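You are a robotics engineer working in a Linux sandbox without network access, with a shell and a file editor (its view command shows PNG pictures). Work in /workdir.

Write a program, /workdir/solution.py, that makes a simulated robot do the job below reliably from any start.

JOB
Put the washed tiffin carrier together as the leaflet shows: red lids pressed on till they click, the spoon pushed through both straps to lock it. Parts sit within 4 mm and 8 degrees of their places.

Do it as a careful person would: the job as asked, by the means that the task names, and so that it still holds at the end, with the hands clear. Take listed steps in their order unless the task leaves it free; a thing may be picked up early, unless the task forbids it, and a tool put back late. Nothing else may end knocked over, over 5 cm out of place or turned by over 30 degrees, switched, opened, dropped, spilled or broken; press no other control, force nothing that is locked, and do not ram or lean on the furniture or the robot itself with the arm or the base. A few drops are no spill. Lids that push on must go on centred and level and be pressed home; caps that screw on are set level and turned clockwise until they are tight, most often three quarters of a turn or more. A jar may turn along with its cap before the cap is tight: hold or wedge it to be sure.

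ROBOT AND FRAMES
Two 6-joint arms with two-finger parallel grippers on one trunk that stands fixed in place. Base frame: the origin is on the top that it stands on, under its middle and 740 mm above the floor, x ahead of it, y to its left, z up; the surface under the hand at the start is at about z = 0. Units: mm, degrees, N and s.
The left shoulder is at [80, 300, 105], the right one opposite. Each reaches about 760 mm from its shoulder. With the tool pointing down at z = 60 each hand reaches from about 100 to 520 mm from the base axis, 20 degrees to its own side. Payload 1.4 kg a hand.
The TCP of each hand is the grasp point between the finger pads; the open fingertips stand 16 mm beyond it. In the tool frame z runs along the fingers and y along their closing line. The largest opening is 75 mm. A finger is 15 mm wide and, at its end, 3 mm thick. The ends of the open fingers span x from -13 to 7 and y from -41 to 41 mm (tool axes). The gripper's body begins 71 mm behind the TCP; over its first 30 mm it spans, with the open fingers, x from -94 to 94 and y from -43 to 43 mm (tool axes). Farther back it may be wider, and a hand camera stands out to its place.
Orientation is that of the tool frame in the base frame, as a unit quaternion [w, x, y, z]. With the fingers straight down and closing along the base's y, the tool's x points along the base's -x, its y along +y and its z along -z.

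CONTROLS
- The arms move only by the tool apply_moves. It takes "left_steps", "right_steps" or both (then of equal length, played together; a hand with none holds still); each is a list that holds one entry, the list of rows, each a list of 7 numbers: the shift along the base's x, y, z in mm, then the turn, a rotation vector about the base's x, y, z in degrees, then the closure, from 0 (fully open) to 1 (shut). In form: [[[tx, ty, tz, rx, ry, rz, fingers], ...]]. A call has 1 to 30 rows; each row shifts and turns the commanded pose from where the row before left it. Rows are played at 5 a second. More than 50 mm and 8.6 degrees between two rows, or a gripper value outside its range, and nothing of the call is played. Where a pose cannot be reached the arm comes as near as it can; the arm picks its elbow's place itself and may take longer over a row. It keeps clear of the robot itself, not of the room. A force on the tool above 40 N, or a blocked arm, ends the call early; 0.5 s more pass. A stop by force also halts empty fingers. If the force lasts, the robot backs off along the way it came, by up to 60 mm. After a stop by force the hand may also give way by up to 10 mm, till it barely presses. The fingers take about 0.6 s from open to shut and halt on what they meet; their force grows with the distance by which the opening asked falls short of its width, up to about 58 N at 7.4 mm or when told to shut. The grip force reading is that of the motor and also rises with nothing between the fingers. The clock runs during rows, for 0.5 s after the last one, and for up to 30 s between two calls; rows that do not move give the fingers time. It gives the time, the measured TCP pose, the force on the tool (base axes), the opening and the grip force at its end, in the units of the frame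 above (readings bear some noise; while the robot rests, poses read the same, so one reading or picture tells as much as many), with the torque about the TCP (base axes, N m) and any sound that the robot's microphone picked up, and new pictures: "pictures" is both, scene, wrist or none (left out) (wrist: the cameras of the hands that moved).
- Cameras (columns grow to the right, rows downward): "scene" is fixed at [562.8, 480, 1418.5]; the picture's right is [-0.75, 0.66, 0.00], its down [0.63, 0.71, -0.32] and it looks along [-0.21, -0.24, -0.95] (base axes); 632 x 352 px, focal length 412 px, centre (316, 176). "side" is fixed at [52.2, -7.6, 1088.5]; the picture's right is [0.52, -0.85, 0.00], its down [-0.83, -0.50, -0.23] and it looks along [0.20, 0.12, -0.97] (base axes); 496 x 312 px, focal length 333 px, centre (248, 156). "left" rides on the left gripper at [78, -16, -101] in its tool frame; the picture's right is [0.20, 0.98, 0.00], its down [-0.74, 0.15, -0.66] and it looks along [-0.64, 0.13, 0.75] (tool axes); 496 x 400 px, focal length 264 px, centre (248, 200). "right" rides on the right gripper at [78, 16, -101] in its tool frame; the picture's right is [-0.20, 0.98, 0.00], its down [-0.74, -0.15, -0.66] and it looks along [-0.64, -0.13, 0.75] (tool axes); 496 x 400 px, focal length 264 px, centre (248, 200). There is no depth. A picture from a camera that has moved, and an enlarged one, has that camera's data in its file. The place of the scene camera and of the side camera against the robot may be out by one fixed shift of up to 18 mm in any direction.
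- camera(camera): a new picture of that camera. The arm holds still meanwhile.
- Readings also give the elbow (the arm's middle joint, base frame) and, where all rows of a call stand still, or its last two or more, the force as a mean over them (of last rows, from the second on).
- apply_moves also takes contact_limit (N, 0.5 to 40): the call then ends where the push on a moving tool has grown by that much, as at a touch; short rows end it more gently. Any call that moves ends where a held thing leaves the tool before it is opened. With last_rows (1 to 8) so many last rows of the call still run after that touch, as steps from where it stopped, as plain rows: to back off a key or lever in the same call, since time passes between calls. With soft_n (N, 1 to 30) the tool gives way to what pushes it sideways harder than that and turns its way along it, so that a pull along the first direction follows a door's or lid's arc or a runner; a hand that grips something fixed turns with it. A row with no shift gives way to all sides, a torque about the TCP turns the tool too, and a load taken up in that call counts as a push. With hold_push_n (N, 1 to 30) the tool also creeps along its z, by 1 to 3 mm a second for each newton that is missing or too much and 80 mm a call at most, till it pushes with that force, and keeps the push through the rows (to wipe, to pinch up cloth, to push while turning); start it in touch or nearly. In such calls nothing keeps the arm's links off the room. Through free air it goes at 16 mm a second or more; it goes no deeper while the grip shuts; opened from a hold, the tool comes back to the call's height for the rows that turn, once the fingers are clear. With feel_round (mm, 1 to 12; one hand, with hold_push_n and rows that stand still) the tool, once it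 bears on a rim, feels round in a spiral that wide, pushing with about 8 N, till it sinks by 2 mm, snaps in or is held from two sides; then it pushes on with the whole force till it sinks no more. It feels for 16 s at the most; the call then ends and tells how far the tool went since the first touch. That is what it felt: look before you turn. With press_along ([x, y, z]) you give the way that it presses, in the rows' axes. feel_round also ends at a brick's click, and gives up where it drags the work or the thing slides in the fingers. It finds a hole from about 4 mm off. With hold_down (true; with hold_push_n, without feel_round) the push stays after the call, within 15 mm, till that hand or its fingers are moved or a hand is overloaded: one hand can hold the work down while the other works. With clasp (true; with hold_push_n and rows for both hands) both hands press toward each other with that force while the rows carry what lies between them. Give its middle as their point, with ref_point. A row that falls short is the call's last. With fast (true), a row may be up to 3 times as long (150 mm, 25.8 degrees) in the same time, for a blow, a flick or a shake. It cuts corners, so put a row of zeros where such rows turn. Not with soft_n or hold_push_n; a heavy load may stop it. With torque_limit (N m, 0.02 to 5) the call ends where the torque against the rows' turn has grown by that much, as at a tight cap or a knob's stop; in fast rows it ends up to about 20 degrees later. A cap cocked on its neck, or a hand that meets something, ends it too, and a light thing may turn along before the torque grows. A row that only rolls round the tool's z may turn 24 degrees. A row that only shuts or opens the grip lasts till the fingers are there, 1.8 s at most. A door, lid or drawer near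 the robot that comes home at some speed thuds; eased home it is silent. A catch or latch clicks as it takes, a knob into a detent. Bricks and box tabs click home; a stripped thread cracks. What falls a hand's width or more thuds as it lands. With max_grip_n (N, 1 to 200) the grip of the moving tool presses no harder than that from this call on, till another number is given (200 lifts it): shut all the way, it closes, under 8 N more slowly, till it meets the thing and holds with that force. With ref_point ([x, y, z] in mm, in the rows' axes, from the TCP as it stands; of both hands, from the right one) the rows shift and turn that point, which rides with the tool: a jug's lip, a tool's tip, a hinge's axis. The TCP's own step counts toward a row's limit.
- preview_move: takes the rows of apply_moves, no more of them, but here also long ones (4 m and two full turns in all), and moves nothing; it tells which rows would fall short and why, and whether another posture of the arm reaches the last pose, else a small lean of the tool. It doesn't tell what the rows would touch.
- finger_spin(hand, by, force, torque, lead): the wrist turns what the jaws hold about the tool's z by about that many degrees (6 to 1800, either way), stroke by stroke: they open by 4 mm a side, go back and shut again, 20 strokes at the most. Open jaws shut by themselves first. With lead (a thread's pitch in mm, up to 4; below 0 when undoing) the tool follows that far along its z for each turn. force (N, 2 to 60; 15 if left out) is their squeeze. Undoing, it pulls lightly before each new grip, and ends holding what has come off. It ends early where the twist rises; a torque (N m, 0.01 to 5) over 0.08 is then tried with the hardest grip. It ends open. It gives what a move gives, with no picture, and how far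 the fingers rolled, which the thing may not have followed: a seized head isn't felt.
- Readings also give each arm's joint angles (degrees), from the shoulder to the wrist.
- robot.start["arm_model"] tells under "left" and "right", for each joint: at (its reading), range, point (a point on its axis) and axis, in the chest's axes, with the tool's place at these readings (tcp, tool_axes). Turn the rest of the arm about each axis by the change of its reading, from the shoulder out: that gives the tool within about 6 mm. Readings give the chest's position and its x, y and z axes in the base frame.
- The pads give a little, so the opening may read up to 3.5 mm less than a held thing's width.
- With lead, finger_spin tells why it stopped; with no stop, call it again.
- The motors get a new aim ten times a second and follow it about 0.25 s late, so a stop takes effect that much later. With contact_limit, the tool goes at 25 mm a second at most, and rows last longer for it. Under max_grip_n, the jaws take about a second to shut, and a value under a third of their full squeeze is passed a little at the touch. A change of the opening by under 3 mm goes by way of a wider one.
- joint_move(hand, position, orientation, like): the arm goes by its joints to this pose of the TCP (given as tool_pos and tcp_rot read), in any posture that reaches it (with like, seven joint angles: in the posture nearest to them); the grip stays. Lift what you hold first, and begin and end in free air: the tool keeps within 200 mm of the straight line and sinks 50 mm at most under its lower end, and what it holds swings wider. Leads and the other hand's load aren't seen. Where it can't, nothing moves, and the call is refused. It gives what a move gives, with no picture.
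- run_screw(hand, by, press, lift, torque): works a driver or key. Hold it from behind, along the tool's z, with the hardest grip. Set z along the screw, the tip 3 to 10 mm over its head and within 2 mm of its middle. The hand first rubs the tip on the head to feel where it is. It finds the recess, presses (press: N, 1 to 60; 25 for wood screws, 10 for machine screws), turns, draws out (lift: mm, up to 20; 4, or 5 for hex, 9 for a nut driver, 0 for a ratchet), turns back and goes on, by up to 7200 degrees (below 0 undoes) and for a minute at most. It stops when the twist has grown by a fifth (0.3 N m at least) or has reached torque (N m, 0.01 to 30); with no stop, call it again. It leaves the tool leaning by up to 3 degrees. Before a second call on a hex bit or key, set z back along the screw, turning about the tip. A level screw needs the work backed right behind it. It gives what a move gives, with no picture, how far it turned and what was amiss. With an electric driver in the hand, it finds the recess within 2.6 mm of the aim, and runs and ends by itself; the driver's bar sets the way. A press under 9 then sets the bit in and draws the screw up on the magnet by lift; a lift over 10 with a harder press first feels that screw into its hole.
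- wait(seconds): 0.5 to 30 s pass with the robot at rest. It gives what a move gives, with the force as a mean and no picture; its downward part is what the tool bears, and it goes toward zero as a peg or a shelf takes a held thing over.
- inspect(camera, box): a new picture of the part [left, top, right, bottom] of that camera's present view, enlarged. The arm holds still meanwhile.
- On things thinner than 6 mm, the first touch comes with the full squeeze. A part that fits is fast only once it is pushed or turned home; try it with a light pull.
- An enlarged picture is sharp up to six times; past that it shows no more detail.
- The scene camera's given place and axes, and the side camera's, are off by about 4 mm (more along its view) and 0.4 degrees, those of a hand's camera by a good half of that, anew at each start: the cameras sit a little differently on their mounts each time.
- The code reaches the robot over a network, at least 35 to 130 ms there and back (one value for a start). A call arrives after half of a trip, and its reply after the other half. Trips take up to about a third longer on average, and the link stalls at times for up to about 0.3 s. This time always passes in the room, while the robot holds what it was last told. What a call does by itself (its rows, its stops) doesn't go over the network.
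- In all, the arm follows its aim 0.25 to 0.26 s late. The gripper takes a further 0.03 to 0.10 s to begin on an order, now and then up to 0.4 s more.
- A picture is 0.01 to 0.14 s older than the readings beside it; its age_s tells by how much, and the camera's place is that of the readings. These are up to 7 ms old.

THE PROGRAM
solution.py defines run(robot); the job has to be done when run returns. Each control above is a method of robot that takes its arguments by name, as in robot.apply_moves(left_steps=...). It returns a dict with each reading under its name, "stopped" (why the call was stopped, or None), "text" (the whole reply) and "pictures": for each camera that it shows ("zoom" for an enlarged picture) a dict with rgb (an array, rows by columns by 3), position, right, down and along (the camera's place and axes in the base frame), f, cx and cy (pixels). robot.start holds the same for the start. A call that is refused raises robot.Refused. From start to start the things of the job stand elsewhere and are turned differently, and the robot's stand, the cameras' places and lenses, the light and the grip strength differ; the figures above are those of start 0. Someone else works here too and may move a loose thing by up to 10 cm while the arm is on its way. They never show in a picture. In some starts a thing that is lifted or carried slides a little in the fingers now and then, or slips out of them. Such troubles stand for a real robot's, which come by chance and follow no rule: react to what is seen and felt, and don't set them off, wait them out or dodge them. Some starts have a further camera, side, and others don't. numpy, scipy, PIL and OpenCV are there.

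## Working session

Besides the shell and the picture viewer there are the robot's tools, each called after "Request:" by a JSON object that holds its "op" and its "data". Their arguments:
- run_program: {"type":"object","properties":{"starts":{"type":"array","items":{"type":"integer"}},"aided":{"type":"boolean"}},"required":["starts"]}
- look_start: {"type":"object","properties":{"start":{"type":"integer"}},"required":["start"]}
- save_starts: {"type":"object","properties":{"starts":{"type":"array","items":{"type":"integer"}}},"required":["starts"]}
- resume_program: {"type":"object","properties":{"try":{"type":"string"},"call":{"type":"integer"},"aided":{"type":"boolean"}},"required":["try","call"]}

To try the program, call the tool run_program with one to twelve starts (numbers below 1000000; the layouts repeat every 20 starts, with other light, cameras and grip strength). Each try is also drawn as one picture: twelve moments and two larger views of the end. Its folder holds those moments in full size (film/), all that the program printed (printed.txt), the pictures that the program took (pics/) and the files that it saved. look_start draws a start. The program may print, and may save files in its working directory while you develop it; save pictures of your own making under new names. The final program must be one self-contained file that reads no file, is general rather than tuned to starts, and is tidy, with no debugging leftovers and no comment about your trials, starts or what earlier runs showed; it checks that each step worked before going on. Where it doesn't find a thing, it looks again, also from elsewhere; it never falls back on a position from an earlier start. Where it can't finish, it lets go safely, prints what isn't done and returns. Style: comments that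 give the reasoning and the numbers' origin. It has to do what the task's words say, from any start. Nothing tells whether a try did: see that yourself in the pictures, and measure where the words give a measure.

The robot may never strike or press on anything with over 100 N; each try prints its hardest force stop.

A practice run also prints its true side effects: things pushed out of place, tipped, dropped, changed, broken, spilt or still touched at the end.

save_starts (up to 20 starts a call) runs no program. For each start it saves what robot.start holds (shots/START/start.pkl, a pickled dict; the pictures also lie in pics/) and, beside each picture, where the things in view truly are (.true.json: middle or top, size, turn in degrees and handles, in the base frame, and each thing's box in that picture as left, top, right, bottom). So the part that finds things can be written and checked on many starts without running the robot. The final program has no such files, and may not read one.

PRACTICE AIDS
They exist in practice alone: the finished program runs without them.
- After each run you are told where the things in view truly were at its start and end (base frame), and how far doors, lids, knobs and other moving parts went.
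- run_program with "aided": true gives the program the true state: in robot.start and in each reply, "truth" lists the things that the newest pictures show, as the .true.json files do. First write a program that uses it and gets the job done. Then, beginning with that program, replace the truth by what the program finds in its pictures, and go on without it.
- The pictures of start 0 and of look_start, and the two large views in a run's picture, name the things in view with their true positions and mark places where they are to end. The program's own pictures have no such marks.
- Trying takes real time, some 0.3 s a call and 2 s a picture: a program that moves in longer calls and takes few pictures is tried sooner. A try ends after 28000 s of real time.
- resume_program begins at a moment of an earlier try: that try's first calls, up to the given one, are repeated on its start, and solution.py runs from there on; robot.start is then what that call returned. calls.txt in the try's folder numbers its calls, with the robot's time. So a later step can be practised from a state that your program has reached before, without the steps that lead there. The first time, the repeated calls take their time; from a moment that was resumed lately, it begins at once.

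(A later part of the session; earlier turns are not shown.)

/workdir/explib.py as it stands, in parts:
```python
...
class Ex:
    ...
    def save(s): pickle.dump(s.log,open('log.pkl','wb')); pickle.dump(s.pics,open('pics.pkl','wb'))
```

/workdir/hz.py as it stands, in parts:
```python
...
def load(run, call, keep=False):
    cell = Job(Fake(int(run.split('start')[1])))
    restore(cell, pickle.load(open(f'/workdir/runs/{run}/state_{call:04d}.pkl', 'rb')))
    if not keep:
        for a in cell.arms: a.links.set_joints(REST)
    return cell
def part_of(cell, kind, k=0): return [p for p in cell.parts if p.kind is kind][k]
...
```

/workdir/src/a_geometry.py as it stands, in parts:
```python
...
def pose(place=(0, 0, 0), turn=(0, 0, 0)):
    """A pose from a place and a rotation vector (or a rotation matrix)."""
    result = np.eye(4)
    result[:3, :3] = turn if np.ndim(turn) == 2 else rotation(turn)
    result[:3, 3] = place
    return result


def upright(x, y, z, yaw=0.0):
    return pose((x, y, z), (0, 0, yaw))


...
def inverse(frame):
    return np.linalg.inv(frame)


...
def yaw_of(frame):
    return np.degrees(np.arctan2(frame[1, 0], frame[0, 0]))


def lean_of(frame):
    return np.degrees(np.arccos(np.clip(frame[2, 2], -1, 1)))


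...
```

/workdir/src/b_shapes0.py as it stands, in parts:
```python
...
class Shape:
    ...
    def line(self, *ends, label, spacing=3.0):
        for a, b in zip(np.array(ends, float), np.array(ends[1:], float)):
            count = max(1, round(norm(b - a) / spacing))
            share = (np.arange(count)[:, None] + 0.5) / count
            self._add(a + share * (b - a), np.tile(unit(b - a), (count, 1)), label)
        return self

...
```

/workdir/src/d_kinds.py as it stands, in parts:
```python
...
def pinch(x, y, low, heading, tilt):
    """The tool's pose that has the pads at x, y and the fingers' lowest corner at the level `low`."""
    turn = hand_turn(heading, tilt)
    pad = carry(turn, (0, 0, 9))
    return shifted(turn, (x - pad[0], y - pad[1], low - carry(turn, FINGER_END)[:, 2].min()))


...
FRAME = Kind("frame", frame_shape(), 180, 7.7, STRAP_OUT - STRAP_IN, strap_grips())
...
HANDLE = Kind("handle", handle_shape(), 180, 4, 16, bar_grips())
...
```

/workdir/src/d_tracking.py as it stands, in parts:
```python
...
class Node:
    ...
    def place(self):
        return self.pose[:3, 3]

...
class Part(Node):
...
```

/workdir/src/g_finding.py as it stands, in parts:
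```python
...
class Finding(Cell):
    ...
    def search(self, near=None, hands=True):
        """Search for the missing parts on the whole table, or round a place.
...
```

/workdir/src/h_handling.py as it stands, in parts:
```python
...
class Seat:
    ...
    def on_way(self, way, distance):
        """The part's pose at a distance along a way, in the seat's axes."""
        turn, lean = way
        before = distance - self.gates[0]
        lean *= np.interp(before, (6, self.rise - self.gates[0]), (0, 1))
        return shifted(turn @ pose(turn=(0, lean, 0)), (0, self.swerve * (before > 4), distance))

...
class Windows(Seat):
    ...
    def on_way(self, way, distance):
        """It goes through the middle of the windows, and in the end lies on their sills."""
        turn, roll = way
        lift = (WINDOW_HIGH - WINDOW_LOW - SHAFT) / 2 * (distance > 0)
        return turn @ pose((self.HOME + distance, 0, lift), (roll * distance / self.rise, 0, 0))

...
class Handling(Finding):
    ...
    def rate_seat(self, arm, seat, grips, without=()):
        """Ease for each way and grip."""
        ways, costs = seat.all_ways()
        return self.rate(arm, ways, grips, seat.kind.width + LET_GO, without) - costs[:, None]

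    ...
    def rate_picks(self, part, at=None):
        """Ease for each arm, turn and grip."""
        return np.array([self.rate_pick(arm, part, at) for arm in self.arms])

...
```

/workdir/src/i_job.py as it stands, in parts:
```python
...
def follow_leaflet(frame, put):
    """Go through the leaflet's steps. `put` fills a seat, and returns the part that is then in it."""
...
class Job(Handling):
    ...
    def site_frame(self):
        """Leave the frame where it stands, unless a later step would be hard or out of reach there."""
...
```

View /workdir/tmp/a.png

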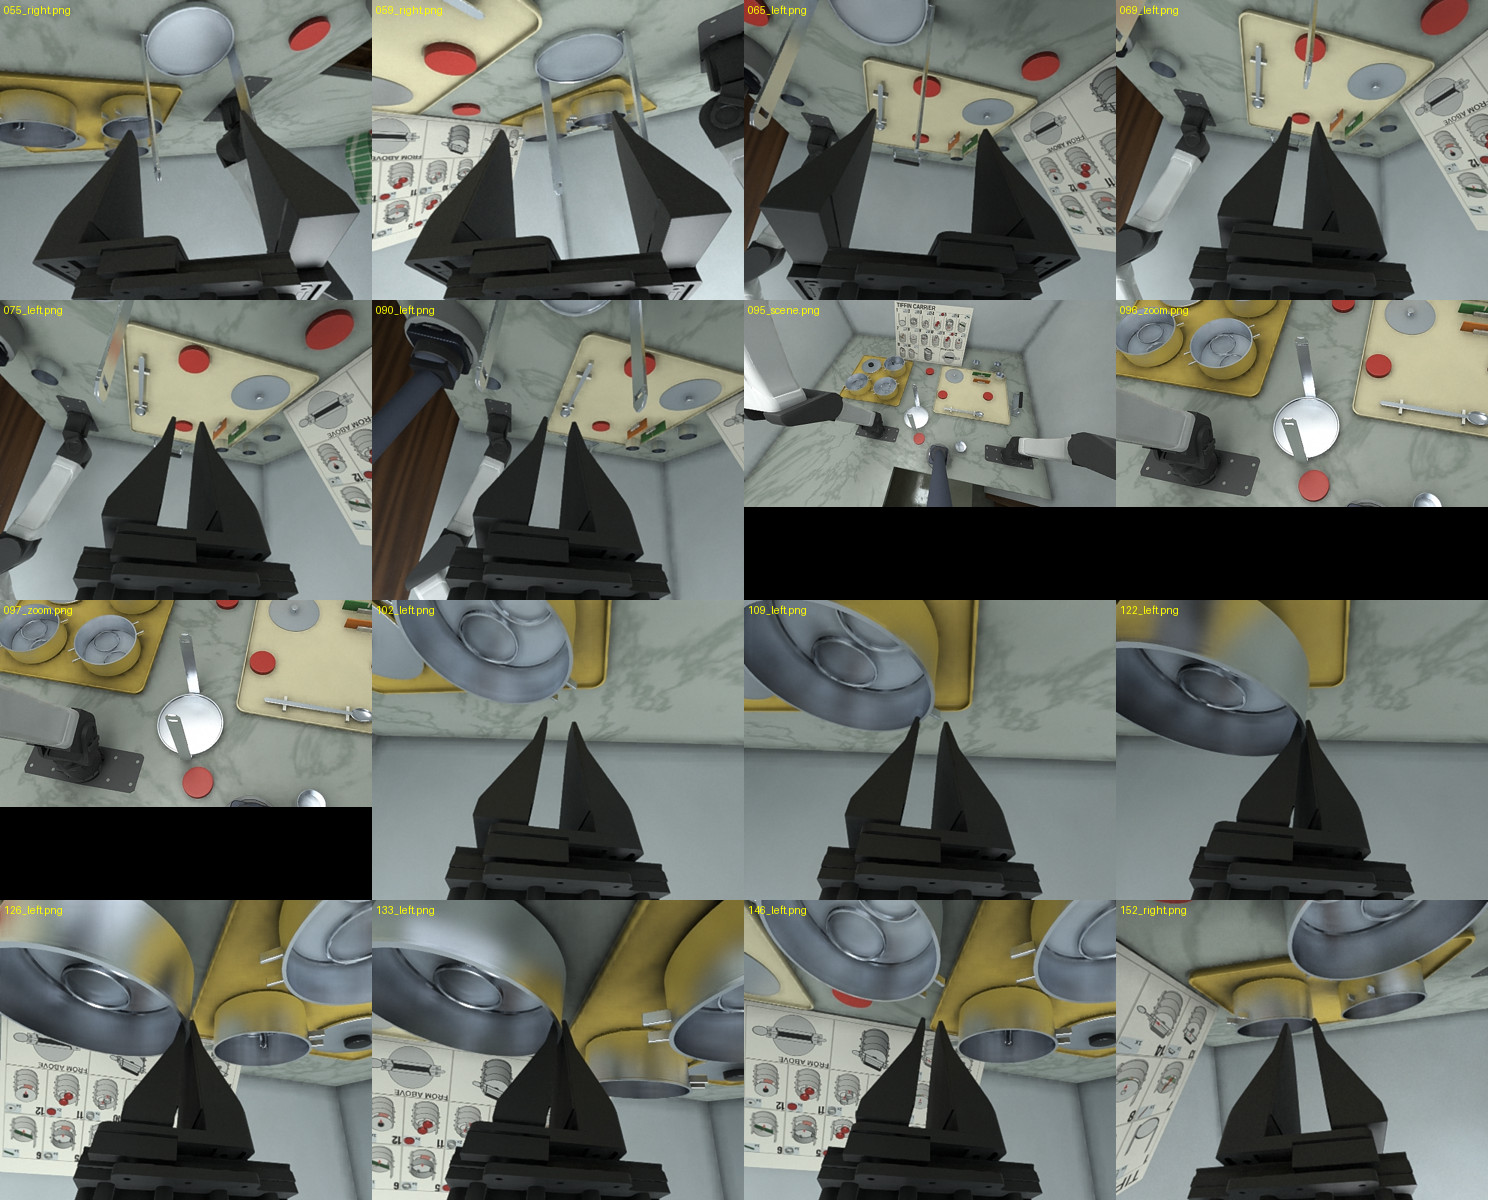

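```bash
cd /workdir; export OMP_NUM_THREADS=1 PYTHONPATH=/workdir:$PYTHONPATH; ls runs/037_start103/state_* | head -3; grep -n "rehearse\|move " runs/037_start103/log.txt | head; cat > tmp/site.py <<'EOF'
from hz import *
import sys, time
st = sorted(glob.glob('runs/037_start103/state_*'))[0]
cell = load('037_start103', int(st[-8:-4]))
frame = part_of(cell, FRAME); print(frame.place, yaw_of(frame.pose))
frame.local = upright(167, 134, frame.place[2], 5)
picks = cell.rate_picks(frame); print(picks.round(1))
cell.pick = lambda arm, part, grip: print('PICK', arm.name, grip[:3, 3], 180 - lean_of(grip))
cell.place = lambda arm, seat: print('PLACE', seat.pose[:3, 3], yaw_of(seat.pose))
t = time.time(); cell.site_frame(); print(time.time() - t)
EOF
python3 tmp/site.py
```

```text
runs/037_start103/state_0057.pkl
runs/037_start103/state_0075.pkl
runs/037_start103/state_0099.pkl
40:[57 84s] rehearse [229.62 151.98   0.02] 3 [ 0.   -0.41 -3.26  0.29  0.   -1.64  0.   -4.   -3.8  -2.74  4.44  0.  ]
44:[57 84s] rehearse [210. 140.   0.] 90 [ 0.    2.8  -2.3   0.26  0.   -1.64  0.   -4.   -3.8  -3.24 -2.    0.  ]
48:[57 84s] rehearse [230. 140.   0.] 90 [ 0.    2.8  -3.38  0.26  0.   -1.64  0.   -4.   -3.8  -3.24 -2.    0.  ]
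52:[57 84s] rehearse [210. 160.   0.] 90 [ 0.    3.6  -2.3   0.26  0.   -1.64  0.   -4.   -3.8  -3.24 -2.    8.  ]
56:[57 84s] rehearse [230. 160.   0.] 90 [ 0.    3.6  -2.3   0.26  0.   -1.64  0.   -4.   -3.8  -3.24 -2.    0.  ]
60:[57 84s] rehearse [250. 140.   0.] 90 [ 0.   -2.37 -3.38  0.26  0.   -1.64  0.   -4.   -3.8  -3.24 -2.    8.  ]
64:[57 84s] rehearse [250. 160.   0.] 90 [ 0.   -0.75 -3.2   0.26  0.   -1.64  0.   -4.   -3.8  -3.24 -2.    8.  ]
66:[57 84s] rehearse [190. 140.   0.] 90 [ 0.    2.8  -2.3  -0.24  8.   -1.64 -4.   -3.8  -3.56 -2.  ]
70:[57 84s] rehearse [270. 160.   0.] 90 [ 0.   -3.2  -3.2   0.26  0.   -1.64  0.   -4.   -3.8  -2.92 -2.    0.  ]
71:[57 84s] move frame left 0.25745418722069024 [270. 160.   0.] 89.99999999999999 7
[229.62 151.98   0.02] 2.674071413822238
[[[-inf -inf  3.  12.  12.  12.  -inf -inf -inf -inf -inf -inf]
  [-inf -inf -inf -inf -inf -inf -inf -inf  6.4 12.  12.  -1.2]]

 [[-inf -inf -inf -inf -inf -inf -inf -inf -inf -inf 12.  12. ]
  [-inf -inf -inf 12.  12.  12.  -inf -inf -inf -inf -inf -inf]]]
watch 14 0.38734474039525457
watch 26 0.32673833151522125
rehearse [167.   134.     0.02] 5 [ 0.    3.6   2.8   0.26  0.   -1.64  0.   -4.   -3.8  11.28  0.28]
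watch 23 0.21319381547839955
watch 17 0.38110355693825393
watch 3 1.132536439019752
rehearse [210. 140.   0.] 90 [ 0.    2.8  -2.3   0.26  0.   -1.64  0.   -4.   -3.8  -3.24 -2.    0.  ]
watch 24 0.21319381547839944
watch 18 0.3811035569382536
watch 4 1.1325364390197532
rehearse [230. 140.   0.] 90 [ 0.    2.8  -3.38  0.26  0.   -1.64  0.   -4.   -3.8  -3.24 -2.    0.  ]
watch 30 0.2132182128947869
watch 24 0.38110355693825354
watch 0 -9.0
rehearse [210. 160.   0.] 90 [ 0.    3.6  -2.3   0.26  0.   -1.64  0.   -4.   -3.8  -3.24 -2.    8.  ]
watch 29 0.21321821289478746
watch 25 0.3811035569382536
watch 4 1.132536439019753
rehearse [230. 160.   0.] 90 [ 0.    3.6  -2.3   0.26  0.   -1.64  0.   -4.   -3.8  -3.24 -2.    0.  ]
watch 27 0.3574791215602636
watch 23 0.3811035569382537
watch 6 1.1325364390197534
rehearse [250. 140.   0.] 90 [ 0.   -2.37 -3.38  0.26  0.   -1.64  0.   -4.   -3.8  -3.24 -2.    0.  ]
move frame left 0.25745418722057656 [250. 140.   0.] 89.99999999999999 4
PICK left [ 66.65   4.5  167.36] 30.0
PLACE [250. 140.  -0.] 89.99999999999923
10.129717350006104
```

```bash
cd /workdir; sed -n 30,90p mock.py; cat fuzz.py | head -50
```

```text
            r.update({f'{a}_tool_pos': T[:3, 3], f'{a}_tcp_rot': [w, x, y, z], f'{a}_joint angles': np.insert(q, 2, 0), f'{a}_grip_width': s.w[a], f'{a}_contact_force': F})
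        return r
    def apply_moves(s, **k):
        for arm in s.cell.arms:
            a = arm.name
            for row in k.get(f'{a}_steps', [[]])[0]:
                if norm(np.array(row[:3])) > 50 or norm(np.array(row[3:6])) > 8.6: raise s.Refused('row too long')
                s.T[a] = pose(s.T[a][:3, 3] + row[:3], rotation(row[3:6]) @ s.T[a][:3, :3]); s.w[a] = 75 * (1 - row[6]); s.t += .2
                if row[6] == 1: s.w[a] = max(s.target.kind.width - 1, 1.5) if not arm.held else max(arm.held.kind.width - 1, 1.5)
        s.t += .6; return s.reply()
    def preview_move(s, **k): return dict(text='every row is in reach')
    def wait(s, seconds): s.t += seconds + .1; return s.reply()
def build(n):
    m = Mock(n); cell = m.cell = Job(Spy(m)); things = truth(n); B = n in (4, 7, 9, 16, 17, 19); sh = np.array((-50, -150, 0)) * B
    lids = [(POT_LID, np.append(np.array(re.findall(r'-?[\d.]+', l.split('[')[2])[:2], float), 0), 0, None) for f in glob.glob(f'/workdir/runs/0*_start{n}/log.txt') + glob.glob(f'/workdir/runs/0*_start{n+20}/log.txt') for l in open(f) if 'found red lid' in l]
    for l in lids:
        if sum(t[0] is POT_LID for t in things) < 4 and all(norm(np.array(t[1][:2]) - l[1][:2]) > 40 for t in things): things.append(l)
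    add = lambda kind, parent, T: cell.belief.add(Part(kind, parent, T), *np.zeros(6))
    cell.trays = [add(YELLOW_TRAY, None, upright(*(370, 410, 0) + sh)), add(CREAM_TRAY, None, upright(*(370, -130 - 20 * (n == 8), 0) + sh))]
    cell.room = Part(ROOM, cell.trays[0], inverse(cell.trays[0].pose) @ upright(*(550, 150, 0) + sh))
    for kind, c, yaw, z in things:
        cell.parts.append(add(kind, None, upright(*c[:2], cell.floor_at(np.array((*c[:2], 0.)))[0] + 10 * (kind is SPOON), yaw)))
        if kind in FIXTURES: cell.parts.append(add(FIXTURES[kind], cell.parts[-1], np.eye(4)))
    while sum(p.kind is POT_LID for p in cell.parts) < 4: cell.parts.append(add(POT_LID, None, min(cell.stands(Part(POT_LID, None, np.eye(4)))[:30], key=lambda p: p[1, 3])))
    cell.everything = cell.trays + cell.parts; cell.belief.covariance *= 1e-3
    def snap(name, box=None):
        m.pics += 1; lens = cell.lenses[name]
        if box is None: return lens
        p = copy.copy(lens); k = lens.width / (box[2] - box[0]); p.f = lens.f * k; p.centre = (lens.centre - box[:2]) * k; return p
    def see(picture, camera, part, *a, **k): return cell.in_view(picture, camera, part) > 0.15
    def pick(arm, part, grip): m.target = part; return Job.pick(cell, arm, part, grip)
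    def place(arm, seat):
        m.seat = seat
        try: return Job.place(cell, arm, seat)
        finally: m.seat = None
    def refind(part): print('   REFIND', part.kind.name); cell.parts = cell.parts
    cell.stands_free = lambda *a: True; cell.snap, cell.see, cell.pick, cell.place, cell.refind, cell.survey = snap, see, pick, place, refind, lambda kinds: [cell.rest(a) for a in cell.arms]
    return cell, m
if __name__ == '__main__':
    V = int(os.environ.get('V', 0)); hz.save_state = lambda c: None
    def quiet(*a):
        t = ' '.join(str(round(x, 1) if isinstance(x, float) else x) for x in a)
        if t.startswith(('TROUBLE', 'move', 'watch')) or V and (V > 1 or not t.startswith(('    glide', '   truth', '   width'))): print('  ', t[:170])
    hz.say = quiet
    for n in map(int, sys.argv[1:]):
        t = time.process_time(); STATE['n'] = 0; cell, m = build(n)
        try: cell.assemble(cell.prepare()); r = 'DONE'
        except (Trouble, Missing) as e: r = f'FAILED {e}'
        print(n, r, 'calls', STATE['n'], 'pics', m.pics, 'robot s', round(m.t), 'cpu', round(time.process_time() - t), flush=True)
# python3 fuzz.py seeds... : mock with arm errors and parts moved by up to 10 cm
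from mock import *
import traceback
def free(cell, part, T):
    others = Shape(*cell.stand, cell.room.solid if False else Placed(cell.room.shape.solids[0], cell.room.pose), *[o.solid for o in cell.parts if not o.rides_on(part)])
    pts = carry(T, part.shape.points[::4]); pts[:, 2] = np.maximum(pts[:, 2], 8)
    if others.distance(pts).min() < 8 or cell.room.solid.distance(pts + 20 * UP).min() < 12: return False
    lv, rim = cell.floor_at(pts)
    return np.ptp(lv) == 0 and rim.min() > 3 and (inverse(cell.room.pose) @ T)[0, 3] > TABLE_EDGE + 60
def shove(cell, part, rng):
    for _ in range(40):
        d, a = rng.uniform(35, 100), rng.uniform(0, 6.283)
        xy = part.place[:2] + d * np.array([np.cos(a), np.sin(a)])
        T = upright(*xy, cell.floor_at(np.array((*xy, 0.)))[0], yaw_of(part.pose) + rng.normal() * 10)
        if free(cell, part, T): print('   shove', part.kind.name, part.place.round(), '->', T[:3, 3].round()); part.local = T; return True
V = int(os.environ.get('V', 0)); hz.save_state = lambda c: None
def quiet(*a):
    t = ' '.join(str(round(x, 1) if isinstance(x, float) else x) for x in a)
    if t.startswith(('TROUBLE', 'move frame')) or V and (V > 1 or not t.startswith(('    glide', '   truth', '   width'))): print('  ', t[:170])
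hz.say = quiet; hz.print = lambda *a: None
for seed in map(int, sys.argv[1:]):
    rng = np.random.default_rng(seed); t = time.process_time(); STATE['n'] = 0; cell, m = build(seed % 20)
    for a in cell.arms: a.links.correct(rng.normal(size=11) * np.array([0.5, 0.5, 0.5, 3, 1.4, 2.2, 3, 3, 3, 0.5, 0.5]))
    movable = [p for p in cell.parts if p.kind not in (HOLDER, RESTS, LONG_DIVIDER, SHORT_DIVIDER, SPOON)]
    victims = [movable[k] for k in rng.choice(len(movable), int(os.environ.get('N', 3)), replace=False)]
    plain = cell.pick
    for p in [p for p in victims if p.kind is FRAME]: shove(cell, p, rng); victims.remove(p)
    def pick(arm, part, grip):
        if part in victims:
            victims.remove(part)
            if shove(cell, part, rng): raise Lost(part)
        return plain(arm, part, grip)
    cell.pick = pick
    for p in cell.parts: p.confirmed = True
    try: cell.assemble(cell.prepare()); r = 'DONE'
    except (Trouble, Missing) as e: r = f'FAILED {e}'
    except Exception: r = 'CRASH ' + traceback.format_exc()[-600:]
    print('SEED', seed, r, 'calls', STATE['n'], 'cpu', round(time.process_time() - t), flush=True)
    if r != 'DONE' and os.environ.get('DBG'): exec(open(os.environ['DBG']).read())
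```

```bash
cd /workdir; export OMP_NUM_THREADS=1 PYTHONPATH=/workdir:$PYTHONPATH; cat > tmp/site.py <<'EOF'
from hz import *
import sys, time
st = sorted(glob.glob('runs/037_start103/state_*'))[0]
cell = load('037_start103', int(st[-8:-4]))
frame = part_of(cell, FRAME)
hz_say = say
import hz
hz.say = lambda *a: print(*a) if a[0] == 'rehearse' else None
cell.move_aside = lambda *a: None
for x, y, yaw in ((167,134,-10), (167,134,-3), (167,134,12), (167,134,20), (175,134,5), (160,134,5), (167,142,5), (167,126,5), (175,126,5)):
    frame.local = upright(x, y, frame.place[2], yaw); cell.site_frame()
EOF
python3 tmp/site.py
```

```text
rehearse [167.   134.     0.02] -10 [ 0.    3.6   3.6   0.26  0.   -1.64  8.   -4.   -3.8  -1.38  0.28]
rehearse [167.   134.     0.02] -3 [ 0.    6.49  3.6   0.26  0.   -1.64  8.   -4.   -3.8  -1.06  0.28]
rehearse [167.   134.     0.02] 12 [ 0.    3.19  2.8   0.26  0.   -1.64  8.   -3.78 -3.8  -1.24  0.28]
rehearse [167.   134.     0.02] 20 [ 0.    2.8   2.8   1.76  8.   -1.64 -3.78 -3.8  -2.43  0.28]
rehearse [175.   134.     0.02] 5 [ 0.    3.19  2.8   0.26  0.   -1.64  8.   -4.   -3.8   4.56  0.28]
rehearse [160.   134.     0.02] 5 [ 0.    3.6   2.8   0.26  0.   -1.64  0.   -4.   -3.8    inf  0.28]
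rehearse [167.   142.     0.02] 5 [ 0.    3.19  2.8   0.26  0.   -1.64  0.   -4.   -3.8    inf  0.28]
rehearse [167.   126.     0.02] 5 [ 0.    3.6  -2.25  0.26  0.   -1.64  0.   -4.   -3.8   5.93  0.28  0.  ]
rehearse [175.   126.     0.02] 5 [ 0.    3.19 -1.75  0.26  0.   -1.64  0.   -4.   -3.8  -0.62  0.28  0.  ]
```

View /workdir/runs/038_start135/film.png

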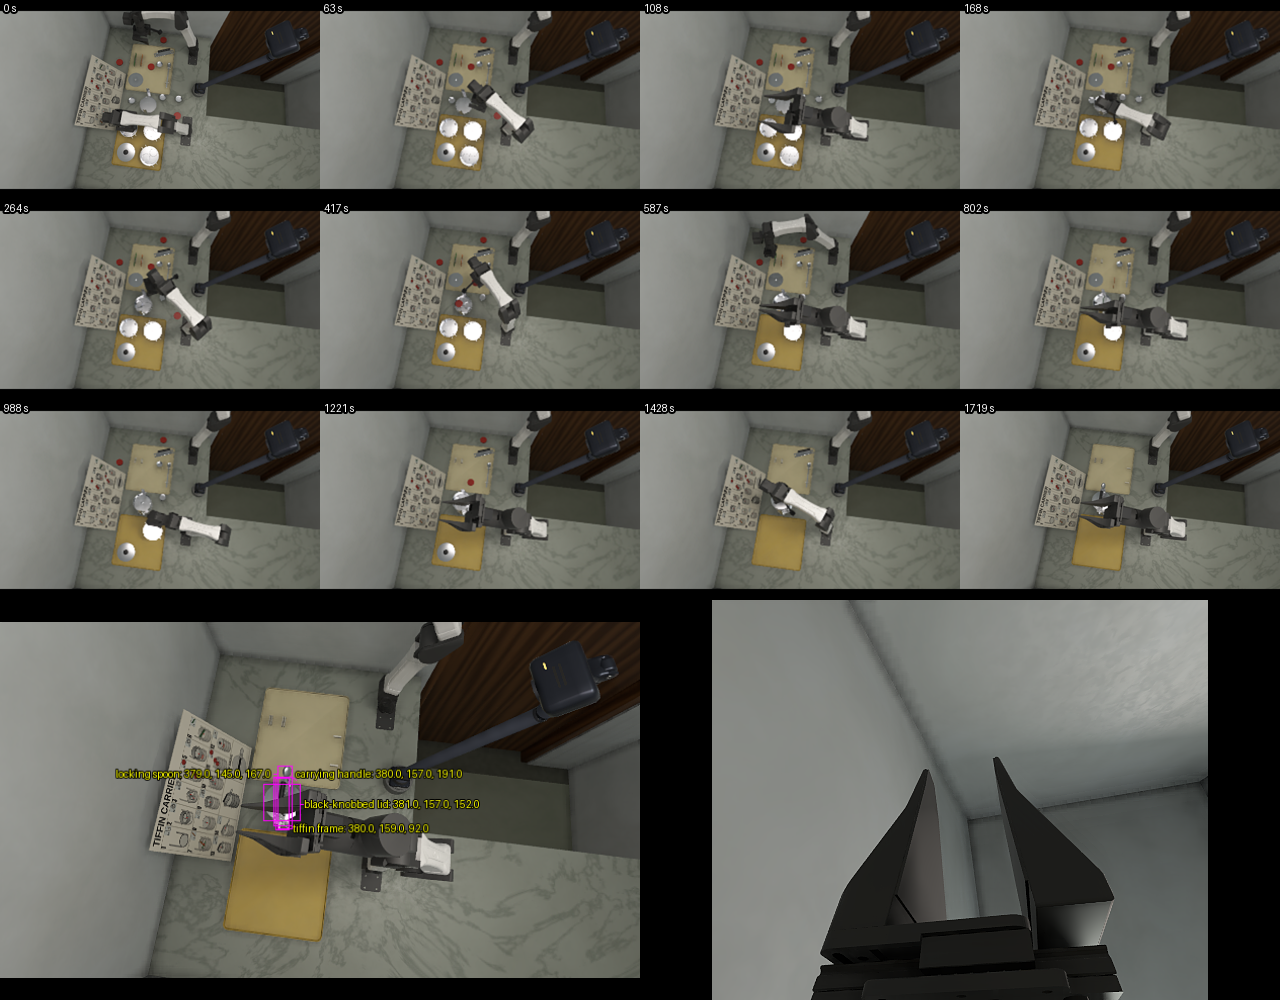

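```bash
cd /workdir; python3 - <<'EOF'
from PIL import Image, ImageDraw
import glob, os
fs = sorted(glob.glob('runs/038_start135/film/*.png'))
print(Image.open(fs[0]).size)
W, H = 360, 360
im = Image.new('RGB', (4*W, 3*H))
for k, f in enumerate(fs):
    a = Image.open(f).convert('RGB'); w, h = a.size
    a = a.crop((int(w*.36), int(h*.40), int(w*.36)+int(h*.34), int(h*.74))).resize((W, H), Image.BICUBIC)
    d = ImageDraw.Draw(a); d.text((4, 4), os.path.basename(f), fill=(255, 0, 0))
    for g in range(0, W, 60): d.line((g, 0, g, H), fill=(0, 255, 255)); d.line((0, g, W, g), fill=(0, 255, 255))
    im.paste(a, (k % 4 * W, k // 4 * H))
im.save('tmp/a.png')
EOF
grep -h "TROUBLE.*frame" runs/03[0-7]*/log.txt | head -20; grep -l "TROUBLE the frame" runs/0*/log.txt
```

```text
(640, 400)
[44 90s] TROUBLE the frame isn't where it was
runs/017_start3/log.txt
runs/022_start23/log.txt
runs/027_start43/log.txt
runs/027_start47/log.txt
runs/027_start59/log.txt
runs/036_start105/log.txt
```

View /workdir/tmp/a.png

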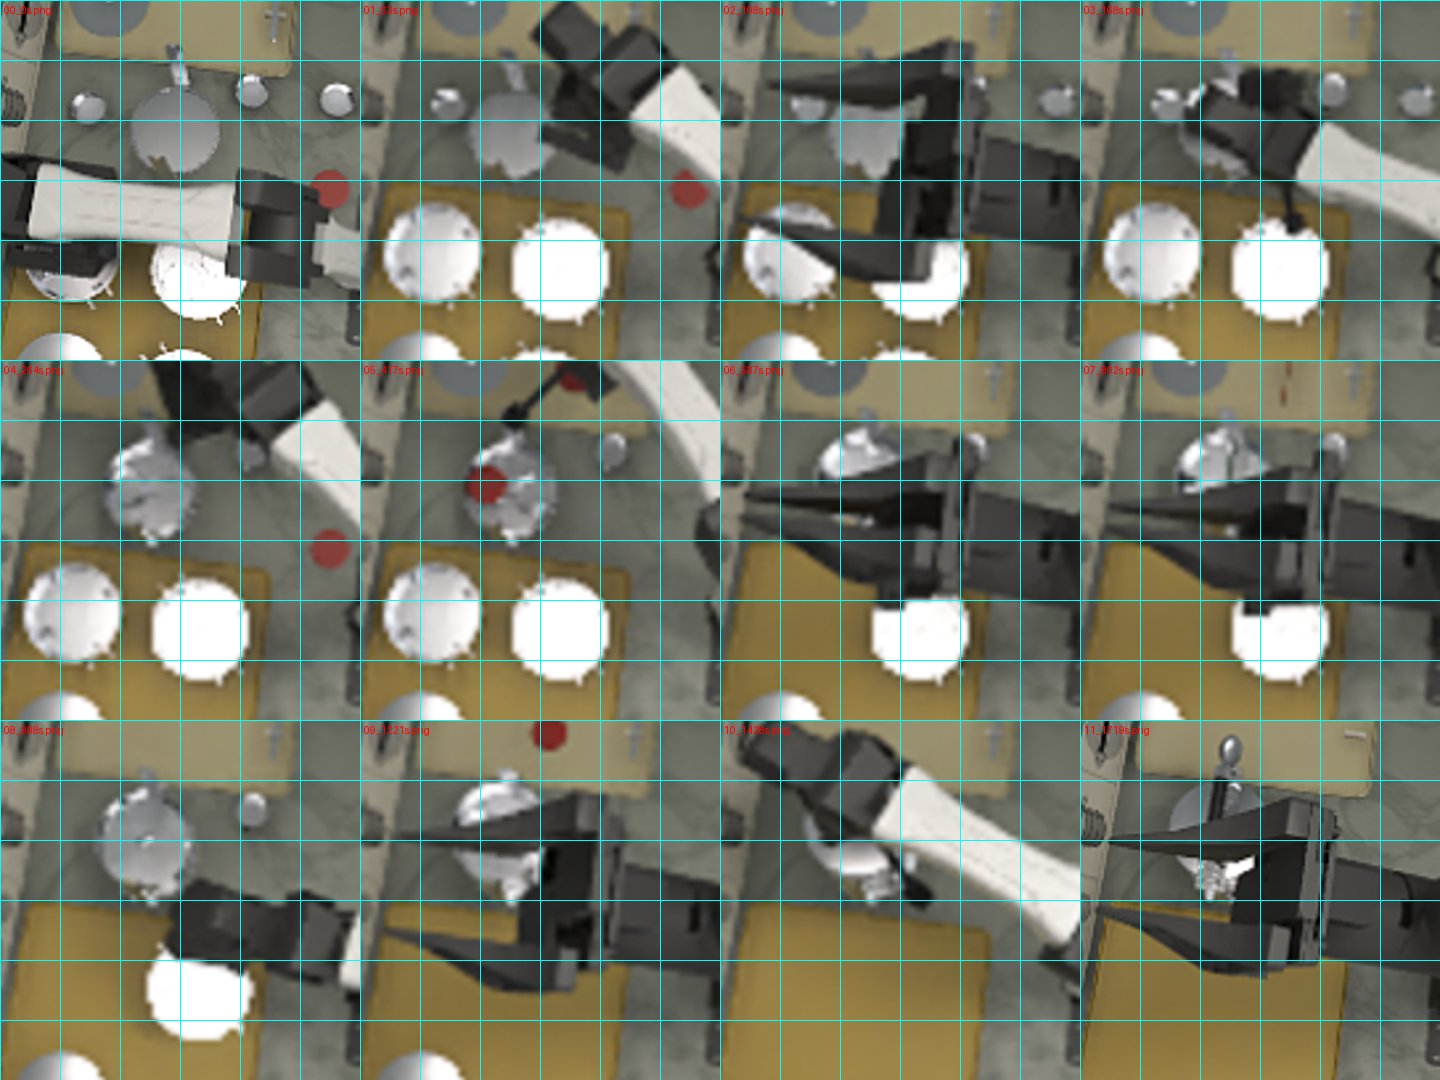

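```bash
cd /workdir; for f in $(grep -l "TROUBLE the frame" runs/0*/log.txt); do echo $f; grep -E "TROUBLE the frame|PICK|PLACE|found frame" $f | grep -B2 -A2 "TROUBLE the frame" | cut -c1-110; done
```

```text
runs/017_start3/log.txt
[34 57s] PICK left two-well tin
[50 82s] PLACE left two-well tin
[55 90s] TROUBLE the frame isn't where it was
[240 403s] found frame [231. 153.   0.] 5 0.68
[240 403s] PLACE left two-well tin
[245 411s] TROUBLE the frame isn't where it was
[432 727s] PLACE left two-well tin
[592 996s] PLACE left two-well tin
runs/022_start23/log.txt
[89 92s] PICK right frame
[117 124s] PLACE right frame
[154 165s] TROUBLE the frame isn't where it was
[161 173s] found frame [163. 158.   0.] 122 0.73
runs/027_start43/log.txt
[40 59s] PICK right frame
[66 89s] PLACE right frame
[100 127s] TROUBLE the frame isn't where it was
[113 135s] found frame [159. 156.  -0.] 119 0.68
[113 135s] PICK left two-well tin
runs/027_start47/log.txt
[920 1199s] PICK right red lid
[937 1227s] PLACE right red lid
[955 1258s] TROUBLE the frame isn't where it was
[1236 1570s] PLACE right red lid
runs/027_start59/log.txt
[818 1095s] PICK right red lid
[837 1122s] PLACE right red lid
[856 1164s] TROUBLE the frame isn't where it was
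runs/036_start105/log.txt
[13 13s] found frame [305. 144.   0.] 176 0.69
[39 72s] PICK left frame
[44 90s] TROUBLE the frame isn't where it was
[50 97s] found frame [233. 164.  -0.] -4 0.65
[50 97s] PICK right frame
```

```bash
cd /workdir; for f in $(grep -l "PICK .* frame" runs/03*/log.txt); do echo $f; grep -A14 "PICK .* frame" $f | grep -E "PICK|see|TROUBLE|width" | cut -c1-130; done; echo; echo "second looks that said NO without Lost:"; python3 - <<'EOF'
import glob, re, collections
c = collections.Counter()
for f in sorted(glob.glob('/workdir/runs/03[2-7]*/log.txt')):
    L = open(f).read().splitlines()
    for i, l in enumerate(L):
        m = re.search(r'PICK (\w+) (.*)', l)
        if not m: continue
        sees = []; end = None
        for k in L[i+1:]:
            if 'width' in k or 'TROUBLE' in k: end = k; break
            if ' see ' in k and m[2] + ':' in k: sees.append(k)
        for j, s in enumerate(sees[-2:]):
            ok = ': OK' in s; c[m[2], j, ok] += 1
            if not ok: print(f[14:-8], m[2], j, s.split(':')[1][:40], '->', end[-50:])
print(sorted(c.items()))
EOF
```

```text
runs/030_start63/log.txt
[47 63s] PICK left frame
[51 103s]   see 51 frame: OK 0.84/8/519 0.84/3/518 [ 1.4  3.6  1.1 -0.7 -0.1 -1.6] sd [3.1 3.  1.6]
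[55 108s]   see 55 frame: OK 0.89/1/182 [-1.1 -0.3 -0.2 -0.1  0.1 -0.1] sd [1.3 1.3 0.8]
[60 112s]   see 60 frame: OK 0.87/2/238 [ 0.7 -0.3  0.1 -0.2 -0.1 -0.1] sd [0.8 1.  0.6]
runs/030_start65/log.txt
[40 84s] PICK left frame
[45 104s]   see 45 frame: OK 0.83/2/240 0.84/1/250 [-2.   0.3  0.1  0.3  0.  -0.3] sd [2.4 2.6 1.2]
[50 109s]   see 50 frame: OK 0.88/1/278 [-0.3  0.6  0.1  0.2 -0.   0. ] sd [1.2 1.4 0.8]
[57 117s]    width 2.6
[59 118s]   see 59 frame: OK 0.89/0/386 [-0.1 -0.5 -0.2  0.  -0.   0.1] sd [5.9 5.5 2.8]
runs/030_start67/log.txt
[37 73s] PICK left frame
[41 91s]   see 41 frame: OK 0.79/0/535 0.79/0/535 [-0.4 -0.   0.2  0.   0.2 -0.1] sd [1.5 1.5 1. ]
[45 95s]   see 45 frame: OK 0.77/4/133 [ 0.4 -0.3  0.6 -0.   0.2 -0. ] sd [1.1 1.1 0.7]
[50 99s]   see 50 frame: OK 0.83/4/153 [-1.4  0.3  0.6 -0.   0.2 -0.2] sd [0.8 1.  0.7]
[58 109s]    width 2.8
runs/032_start72/log.txt
[37 69s] PICK left frame
[42 92s]   see 42 frame: OK 0.82/1/240 0.82/0/239 [ 2.8  0.2 -0.3 -0.2  0.1 -0.3] sd [3.6 2.6 1.4]
[47 96s]   see 47 frame: OK 0.84/1/266 0.84/1/266 [-0.3 -0.7  0.5 -0.1 -0.  -0.2] sd [1.3 1.4 0.9]
runs/033_start85/log.txt
[74 102s] PICK left frame
[79 120s]   see 79 frame: OK 0.81/1/255 0.81/0/255 [-1.1 -1.5 -0.1  0.   0.2 -0.5] sd [2.3 2.5 1.3]
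[84 124s]   see 84 frame: OK 0.80/1/298 0.81/0/289 [-0.1 -0.9  0.1 -0.   0.   0.1] sd [1.2 1.3 0.8]
[91 132s]    width 2.8
[93 133s]   see 93 frame: OK 0.89/0/414 [ 1.2 -0.2 -0.6 -0.2 -0.4 -0.4] sd [5.9 5.5 2.8]
runs/033_start87/log.txt
[42 78s] PICK left frame
[46 93s]   see 46 frame: OK 0.85/5/549 [-1.7 -2.1  1.5 -0.2  0.5  0.3] sd [2.2 3.2 1.2]
[50 98s]   see 50 frame: OK 0.87/6/173 [ 1.6 -1.   0.2  0.   0.  -0.1] sd [1.2 1.4 0.9]
[55 102s]   see 55 frame: OK 0.88/2/150 [-0.9  0.   0.4 -0.1  0.2 -0.2] sd [0.8 1.  0.6]
[62 110s]    width 2.6
runs/036_start103/log.txt
[57 78s] PICK left frame
[61 118s]   see 61 frame: OK 0.77/7/530 0.78/8/525 [-1.4 -2.7  4.4 -0.7  0.4  0.1] sd [3.6 3.3 1.8]
[65 123s]   see 65 frame: OK 0.86/2/137 [ 0.3  0.5  0.7  0.   0.1 -0.2] sd [1.1 1.2 0.8]
[70 127s]   see 70 frame: OK 0.89/1/151 [ 0.3 -0.   0.  -0.   0.1 -0.2] sd [0.8 1.  0.7]
[77 136s]    width 2.9
runs/036_start105/log.txt
[39 72s] PICK left frame
[44 90s]   see 44 frame: NO 0.45/26/232 0.46/13/202 [ 22.2 -12.6  -5.5  -0.4  -1.4   4.1] sd [5.  4.  2.3]
[44 90s] TROUBLE the frame isn't where it was
[50 97s] PICK right frame
[53 111s]   see 53 frame: OK 0.85/5/638 0.85/4/638 [-2.8  2.1  1.8  0.5  0.3 -0.3] sd [2.5 3.1 1.4]
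[57 116s]   see 57 frame: OK 0.86/2/86 [-1.2  0.2  2.   0.   0.3 -0.4] sd [2.4 2.3 1.5]
[62 120s]   see 62 frame: OK 0.85/0/101 [ 0.2  0.2  0.2  0.  -0.2  0.1] sd [1.9 2.2 1.4]
runs/036_start92/log.txt
[42 75s] PICK left frame
[47 102s]   see 47 frame: OK 0.86/2/240 [ 3.4  0.6  0.3 -0.2 -0.  -0.6] sd [3.3 2.5 1.4]
[52 107s]   see 52 frame: OK 0.87/0/260 [-0.1 -0.3  0.2 -0.1  0.  -0.1] sd [1.3 1.4 0.8]
runs/037_start103/log.txt
[57 84s] PICK left frame
[61 112s]   see 61 frame: OK 0.80/6/563 0.80/6/562 [-1.2 -3.7  4.1 -0.7  0.4  0.1] sd [3.6 3.3 1.9]
[65 118s]   see 65 frame: OK 0.90/3/133 [-0.2  0.3  1.2 -0.   0.2 -0.3] sd [1.3 1.3 0.9]
[69 121s]   see 69 frame: OK 0.91/2/148 [ 0.7  0.1 -0.  -0.   0.  -0.2] sd [0.8 1.  0.7]
[75 130s]    width 2.9
[77 131s]   see 77 frame: OK 0.85/0/205 [ 1.1  0.3 -0.4  0.  -0.3 -0.4] sd [5.  5.7 2.3]

second looks that said NO without Lost:
032_start78 red lid 1  NO 0.18/4/127 0.25/6/110 [18.4 -7.1 -0. -> [958 1189s] TROUBLE the red lid isn't where it was
033_start81 knobbed lid 0  NO 0.21/6/225 0.49/23/166 [-33.   -6.3  ->  1428s] TROUBLE the knobbed lid isn't where it was
033_start84 red lid 1  NO 0.11/3/128 0.22/18/112 [ 26.4 -19.8  -> [273 364s] TROUBLE the red lid isn't where it was
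033_start85 short divider 0  NO 0.40/20/185 0.50/7/195 [-8.7 -2.4 -8 -> 105s] TROUBLE the short divider isn't where it was
033_start85 short divider 0  NO 0.37/13/196 0.37/1/196 [-2.4 -2.  -0 -> 121s] TROUBLE the short divider isn't where it was
033_start85 short divider 0  NO 0.42/8/191 0.46/12/172 [34.6 -1.6  0 -> 137s] TROUBLE the short divider isn't where it was
033_start85 short divider 0  NO 0.43/14/196 0.39/3/196 [-12.   -2.6  -> 153s] TROUBLE the short divider isn't where it was
033_start85 short divider 0  NO 0.42/15/194 0.44/8/194 [28.3 -1.3  0 -> 169s] TROUBLE the short divider isn't where it was
033_start85 short divider 0  NO 0.34/4/174 0.48/12/180 [33.3 -1.7  0 -> 185s] TROUBLE the short divider isn't where it was
033_start85 short divider 0  NO 0.40/10/196 0.47/10/183 [30.5 -0.9   -> 201s] TROUBLE the short divider isn't where it was
033_start85 short divider 0  NO 0.37/16/196 0.37/4/196 [-18.1  -3.   -> 218s] TROUBLE the short divider isn't where it was
033_start86 red lid 1  NO 0.16/7/128 0.24/16/123 [ -9.3 -27.3  -> [240 302s] TROUBLE the red lid isn't where it was
033_start87 spoon 1  NO 0.56/1/212 0.60/2/212 [-4.5  0.4 -0. -> [1122 1430s] TROUBLE the spoon isn't where it was
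036_start105 frame 0  NO 0.45/26/232 0.46/13/202 [ 22.2 -12.6 -> [44 90s] TROUBLE the frame isn't where it was
036_start106 red lid 1  NO None None sd [0.7 0.6 0.6] -> [223 291s]    width 50.2
036_start106 red lid 1  NO 0.26/6/129 0.27/6/129 [15.8  2.9 -1. -> [881 1094s] TROUBLE the red lid isn't where it was
036_start90 red lid 1  NO 0.09/3/128 0.23/14/130 [ -8.7 -29.1  -> 1116 1374s] TROUBLE the red lid isn't where it was
036_start99 red lid 1  NO 0.09/7/128 0.27/15/129 [ 26.9 -11.5  -> [273 380s] TROUBLE the red lid isn't where it was
[(('deep tin', 0, True), 31), (('deep tin', 1, True), 31), (('flat lid', 0, True), 29), (('flat lid', 1, True), 29), (('frame', 0, False), 1), (('frame', 0, True), 7), (('frame', 1, True), 7), (('handle', 0, True), 31), (('handle', 1, True), 31), (('knobbed lid', 0, False), 1), (('knobbed lid', 0, True), 33), (('knobbed lid', 1, True), 33), (('long divider', 0, True), 90), (('long divider', 1, True), 90), (('pot', 0, True), 144), (('pot', 1, True), 144), (('red lid', 0, True), 156), (('red lid', 1, False), 7), (('red lid', 1, True), 149), (('short divider', 0, False), 8), (('short divider', 0, True), 82), (('short divider', 1, True), 82), (('spoon', 0, True), 49), (('spoon', 1, False), 1), (('spoon', 1, True), 48), (('two-well tin', 0, True), 63), (('two-well tin', 1, True), 63)]
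```

View /workdir/runs/038_start124/film.png

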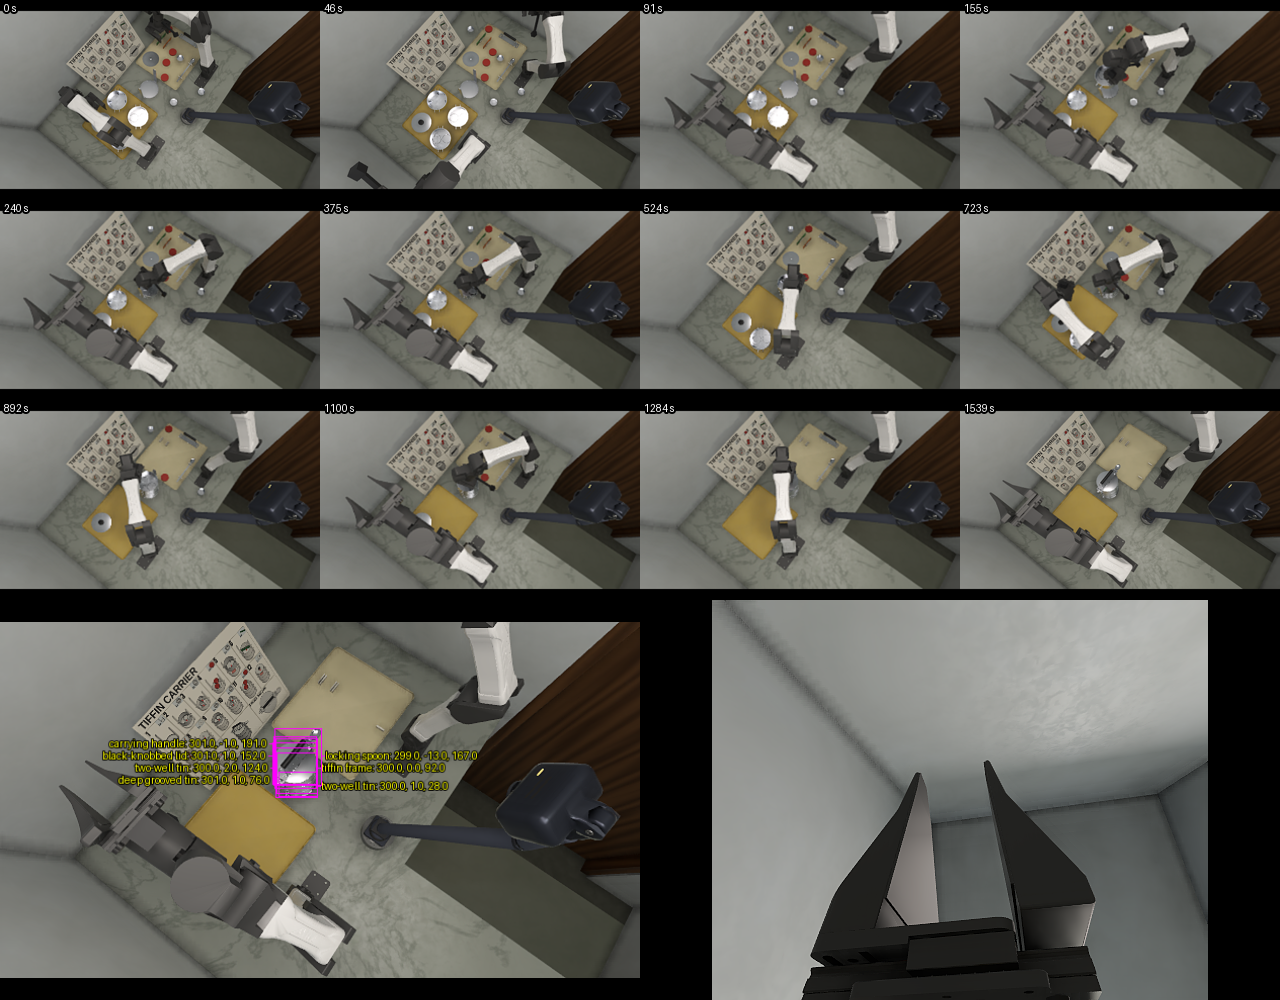

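```bash
cd /workdir; export OMP_NUM_THREADS=1 PYTHONPATH=/workdir:$PYTHONPATH; cat > tmp/hg.py <<'EOF'
from hz import *
import sys, time, hz
hz.say = lambda *a: None
st = sorted(glob.glob('runs/037_start103/state_*'))[0]
cell = load('037_start103', int(st[-8:-4]))
bar = pose((0, 0, 48))
spec = [(x, roll, tilt) for x in (-24, -12, 0, 12, 24) for roll in (-28, -14, 0, 14, 28) for tilt in (-30, -20, -10, 0, 10, 20, 28, 36, 44, 52, 60)]
grips = np.array([bar @ pose(turn=(roll, 0, 0)) @ inverse(bar) @ pinch(x, 0, 37, 0, tilt) for x, roll, tilt in spec])
def stack(place):
    seats = {}
    def put(seat):
        if seat.kind is HANDLE:
            for arm in cell.arms:
                e = cell.rate_seat(arm, seat, grips).max(axis=0); old = cell.rate_seat(arm, seat, HANDLE.grips).max()
                print('  ', arm.name, 'old', round(old, 1), 'new', [(spec[k], round(e[k], 1)) for k in np.argsort(-e)[:6]], (e > 2).sum())
        cell.parts.append(Part(seat.kind, seat.base, inverse(seat.base.pose) @ seat.pose @ seat.on_way(seat.way, 0))); return cell.parts[-1]
    real, cell.parts = cell.parts, [Part(FRAME, None, place)]
    follow_leaflet(cell.parts[0], put); cell.parts = real
for p in ((167,134,5), (160,134,5), (167,142,5), (229,152,3)):
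    print(p); stack(upright(p[0], p[1], 0, p[2]))
EOF
python3 tmp/hg.py 2>&1 | sed 's/np.float64//g'
```

```text
(167, 134, 5)
   left old -inf new [((24, 28, -10), (12.0)), ((-24, -28, 28), (12.0)), ((-24, -28, 20), (12.0)), ((-24, -28, 10), (12.0)), ((-12, -28, 10), (12.0)), ((-24, 28, -10), (12.0))] 49
   right old -0.2 new [((-24, -28, -30), (12.0)), ((-24, -28, -20), (12.0)), ((-24, -28, -10), (12.0)), ((-24, -28, 0), (12.0)), ((24, 28, 60), (12.0)), ((24, 28, 52), (12.0))] 74
(160, 134, 5)
   left old -inf new [((-24, -28, 20), (12.0)), ((-24, -28, 28), (12.0)), ((-24, -28, 10), (12.0)), ((-12, -28, 28), (12.0)), ((-12, -28, 10), (12.0)), ((-24, 28, -10), (12.0))] 41
   right old -inf new [((-24, -28, -30), (12.0)), ((-24, -28, -20), (12.0)), ((-24, -28, -10), (12.0)), ((-24, -28, 0), (12.0)), ((-24, -28, 10), (12.0)), ((24, 28, 60), (12.0))] 71
(167, 142, 5)
   left old -inf new [((-24, 28, -30), (12.0)), ((-12, -28, 10), (12.0)), ((-24, 28, -10), (12.0)), ((-24, 28, -20), (12.0)), ((-12, -28, 20), (12.0)), ((12, 28, -10), (12.0))] 45
   right old -inf new [((-24, -28, -30), (12.0)), ((-24, -28, -20), (12.0)), ((-24, -28, -10), (12.0)), ((-24, -28, 0), (12.0)), ((24, 28, 60), (12.0)), ((24, 28, 52), (12.0))] 68
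(229, 152, 3)
   left old 12.0 new [((24, 28, -20), (12.0)), ((24, 28, -30), (12.0)), ((24, 14, 60), (12.0)), ((-24, -28, 10), (12.0)), ((-12, -28, 10), (12.0)), ((-24, -28, 20), (12.0))] 90
   right old 9.4 new [((-24, -28, -30), (12.0)), ((-24, -28, -20), (12.0)), ((-24, -28, -10), (12.0)), ((24, 28, 60), (12.0)), ((24, 28, 44), (12.0)), ((24, 28, 52), (12.0))] 62
```

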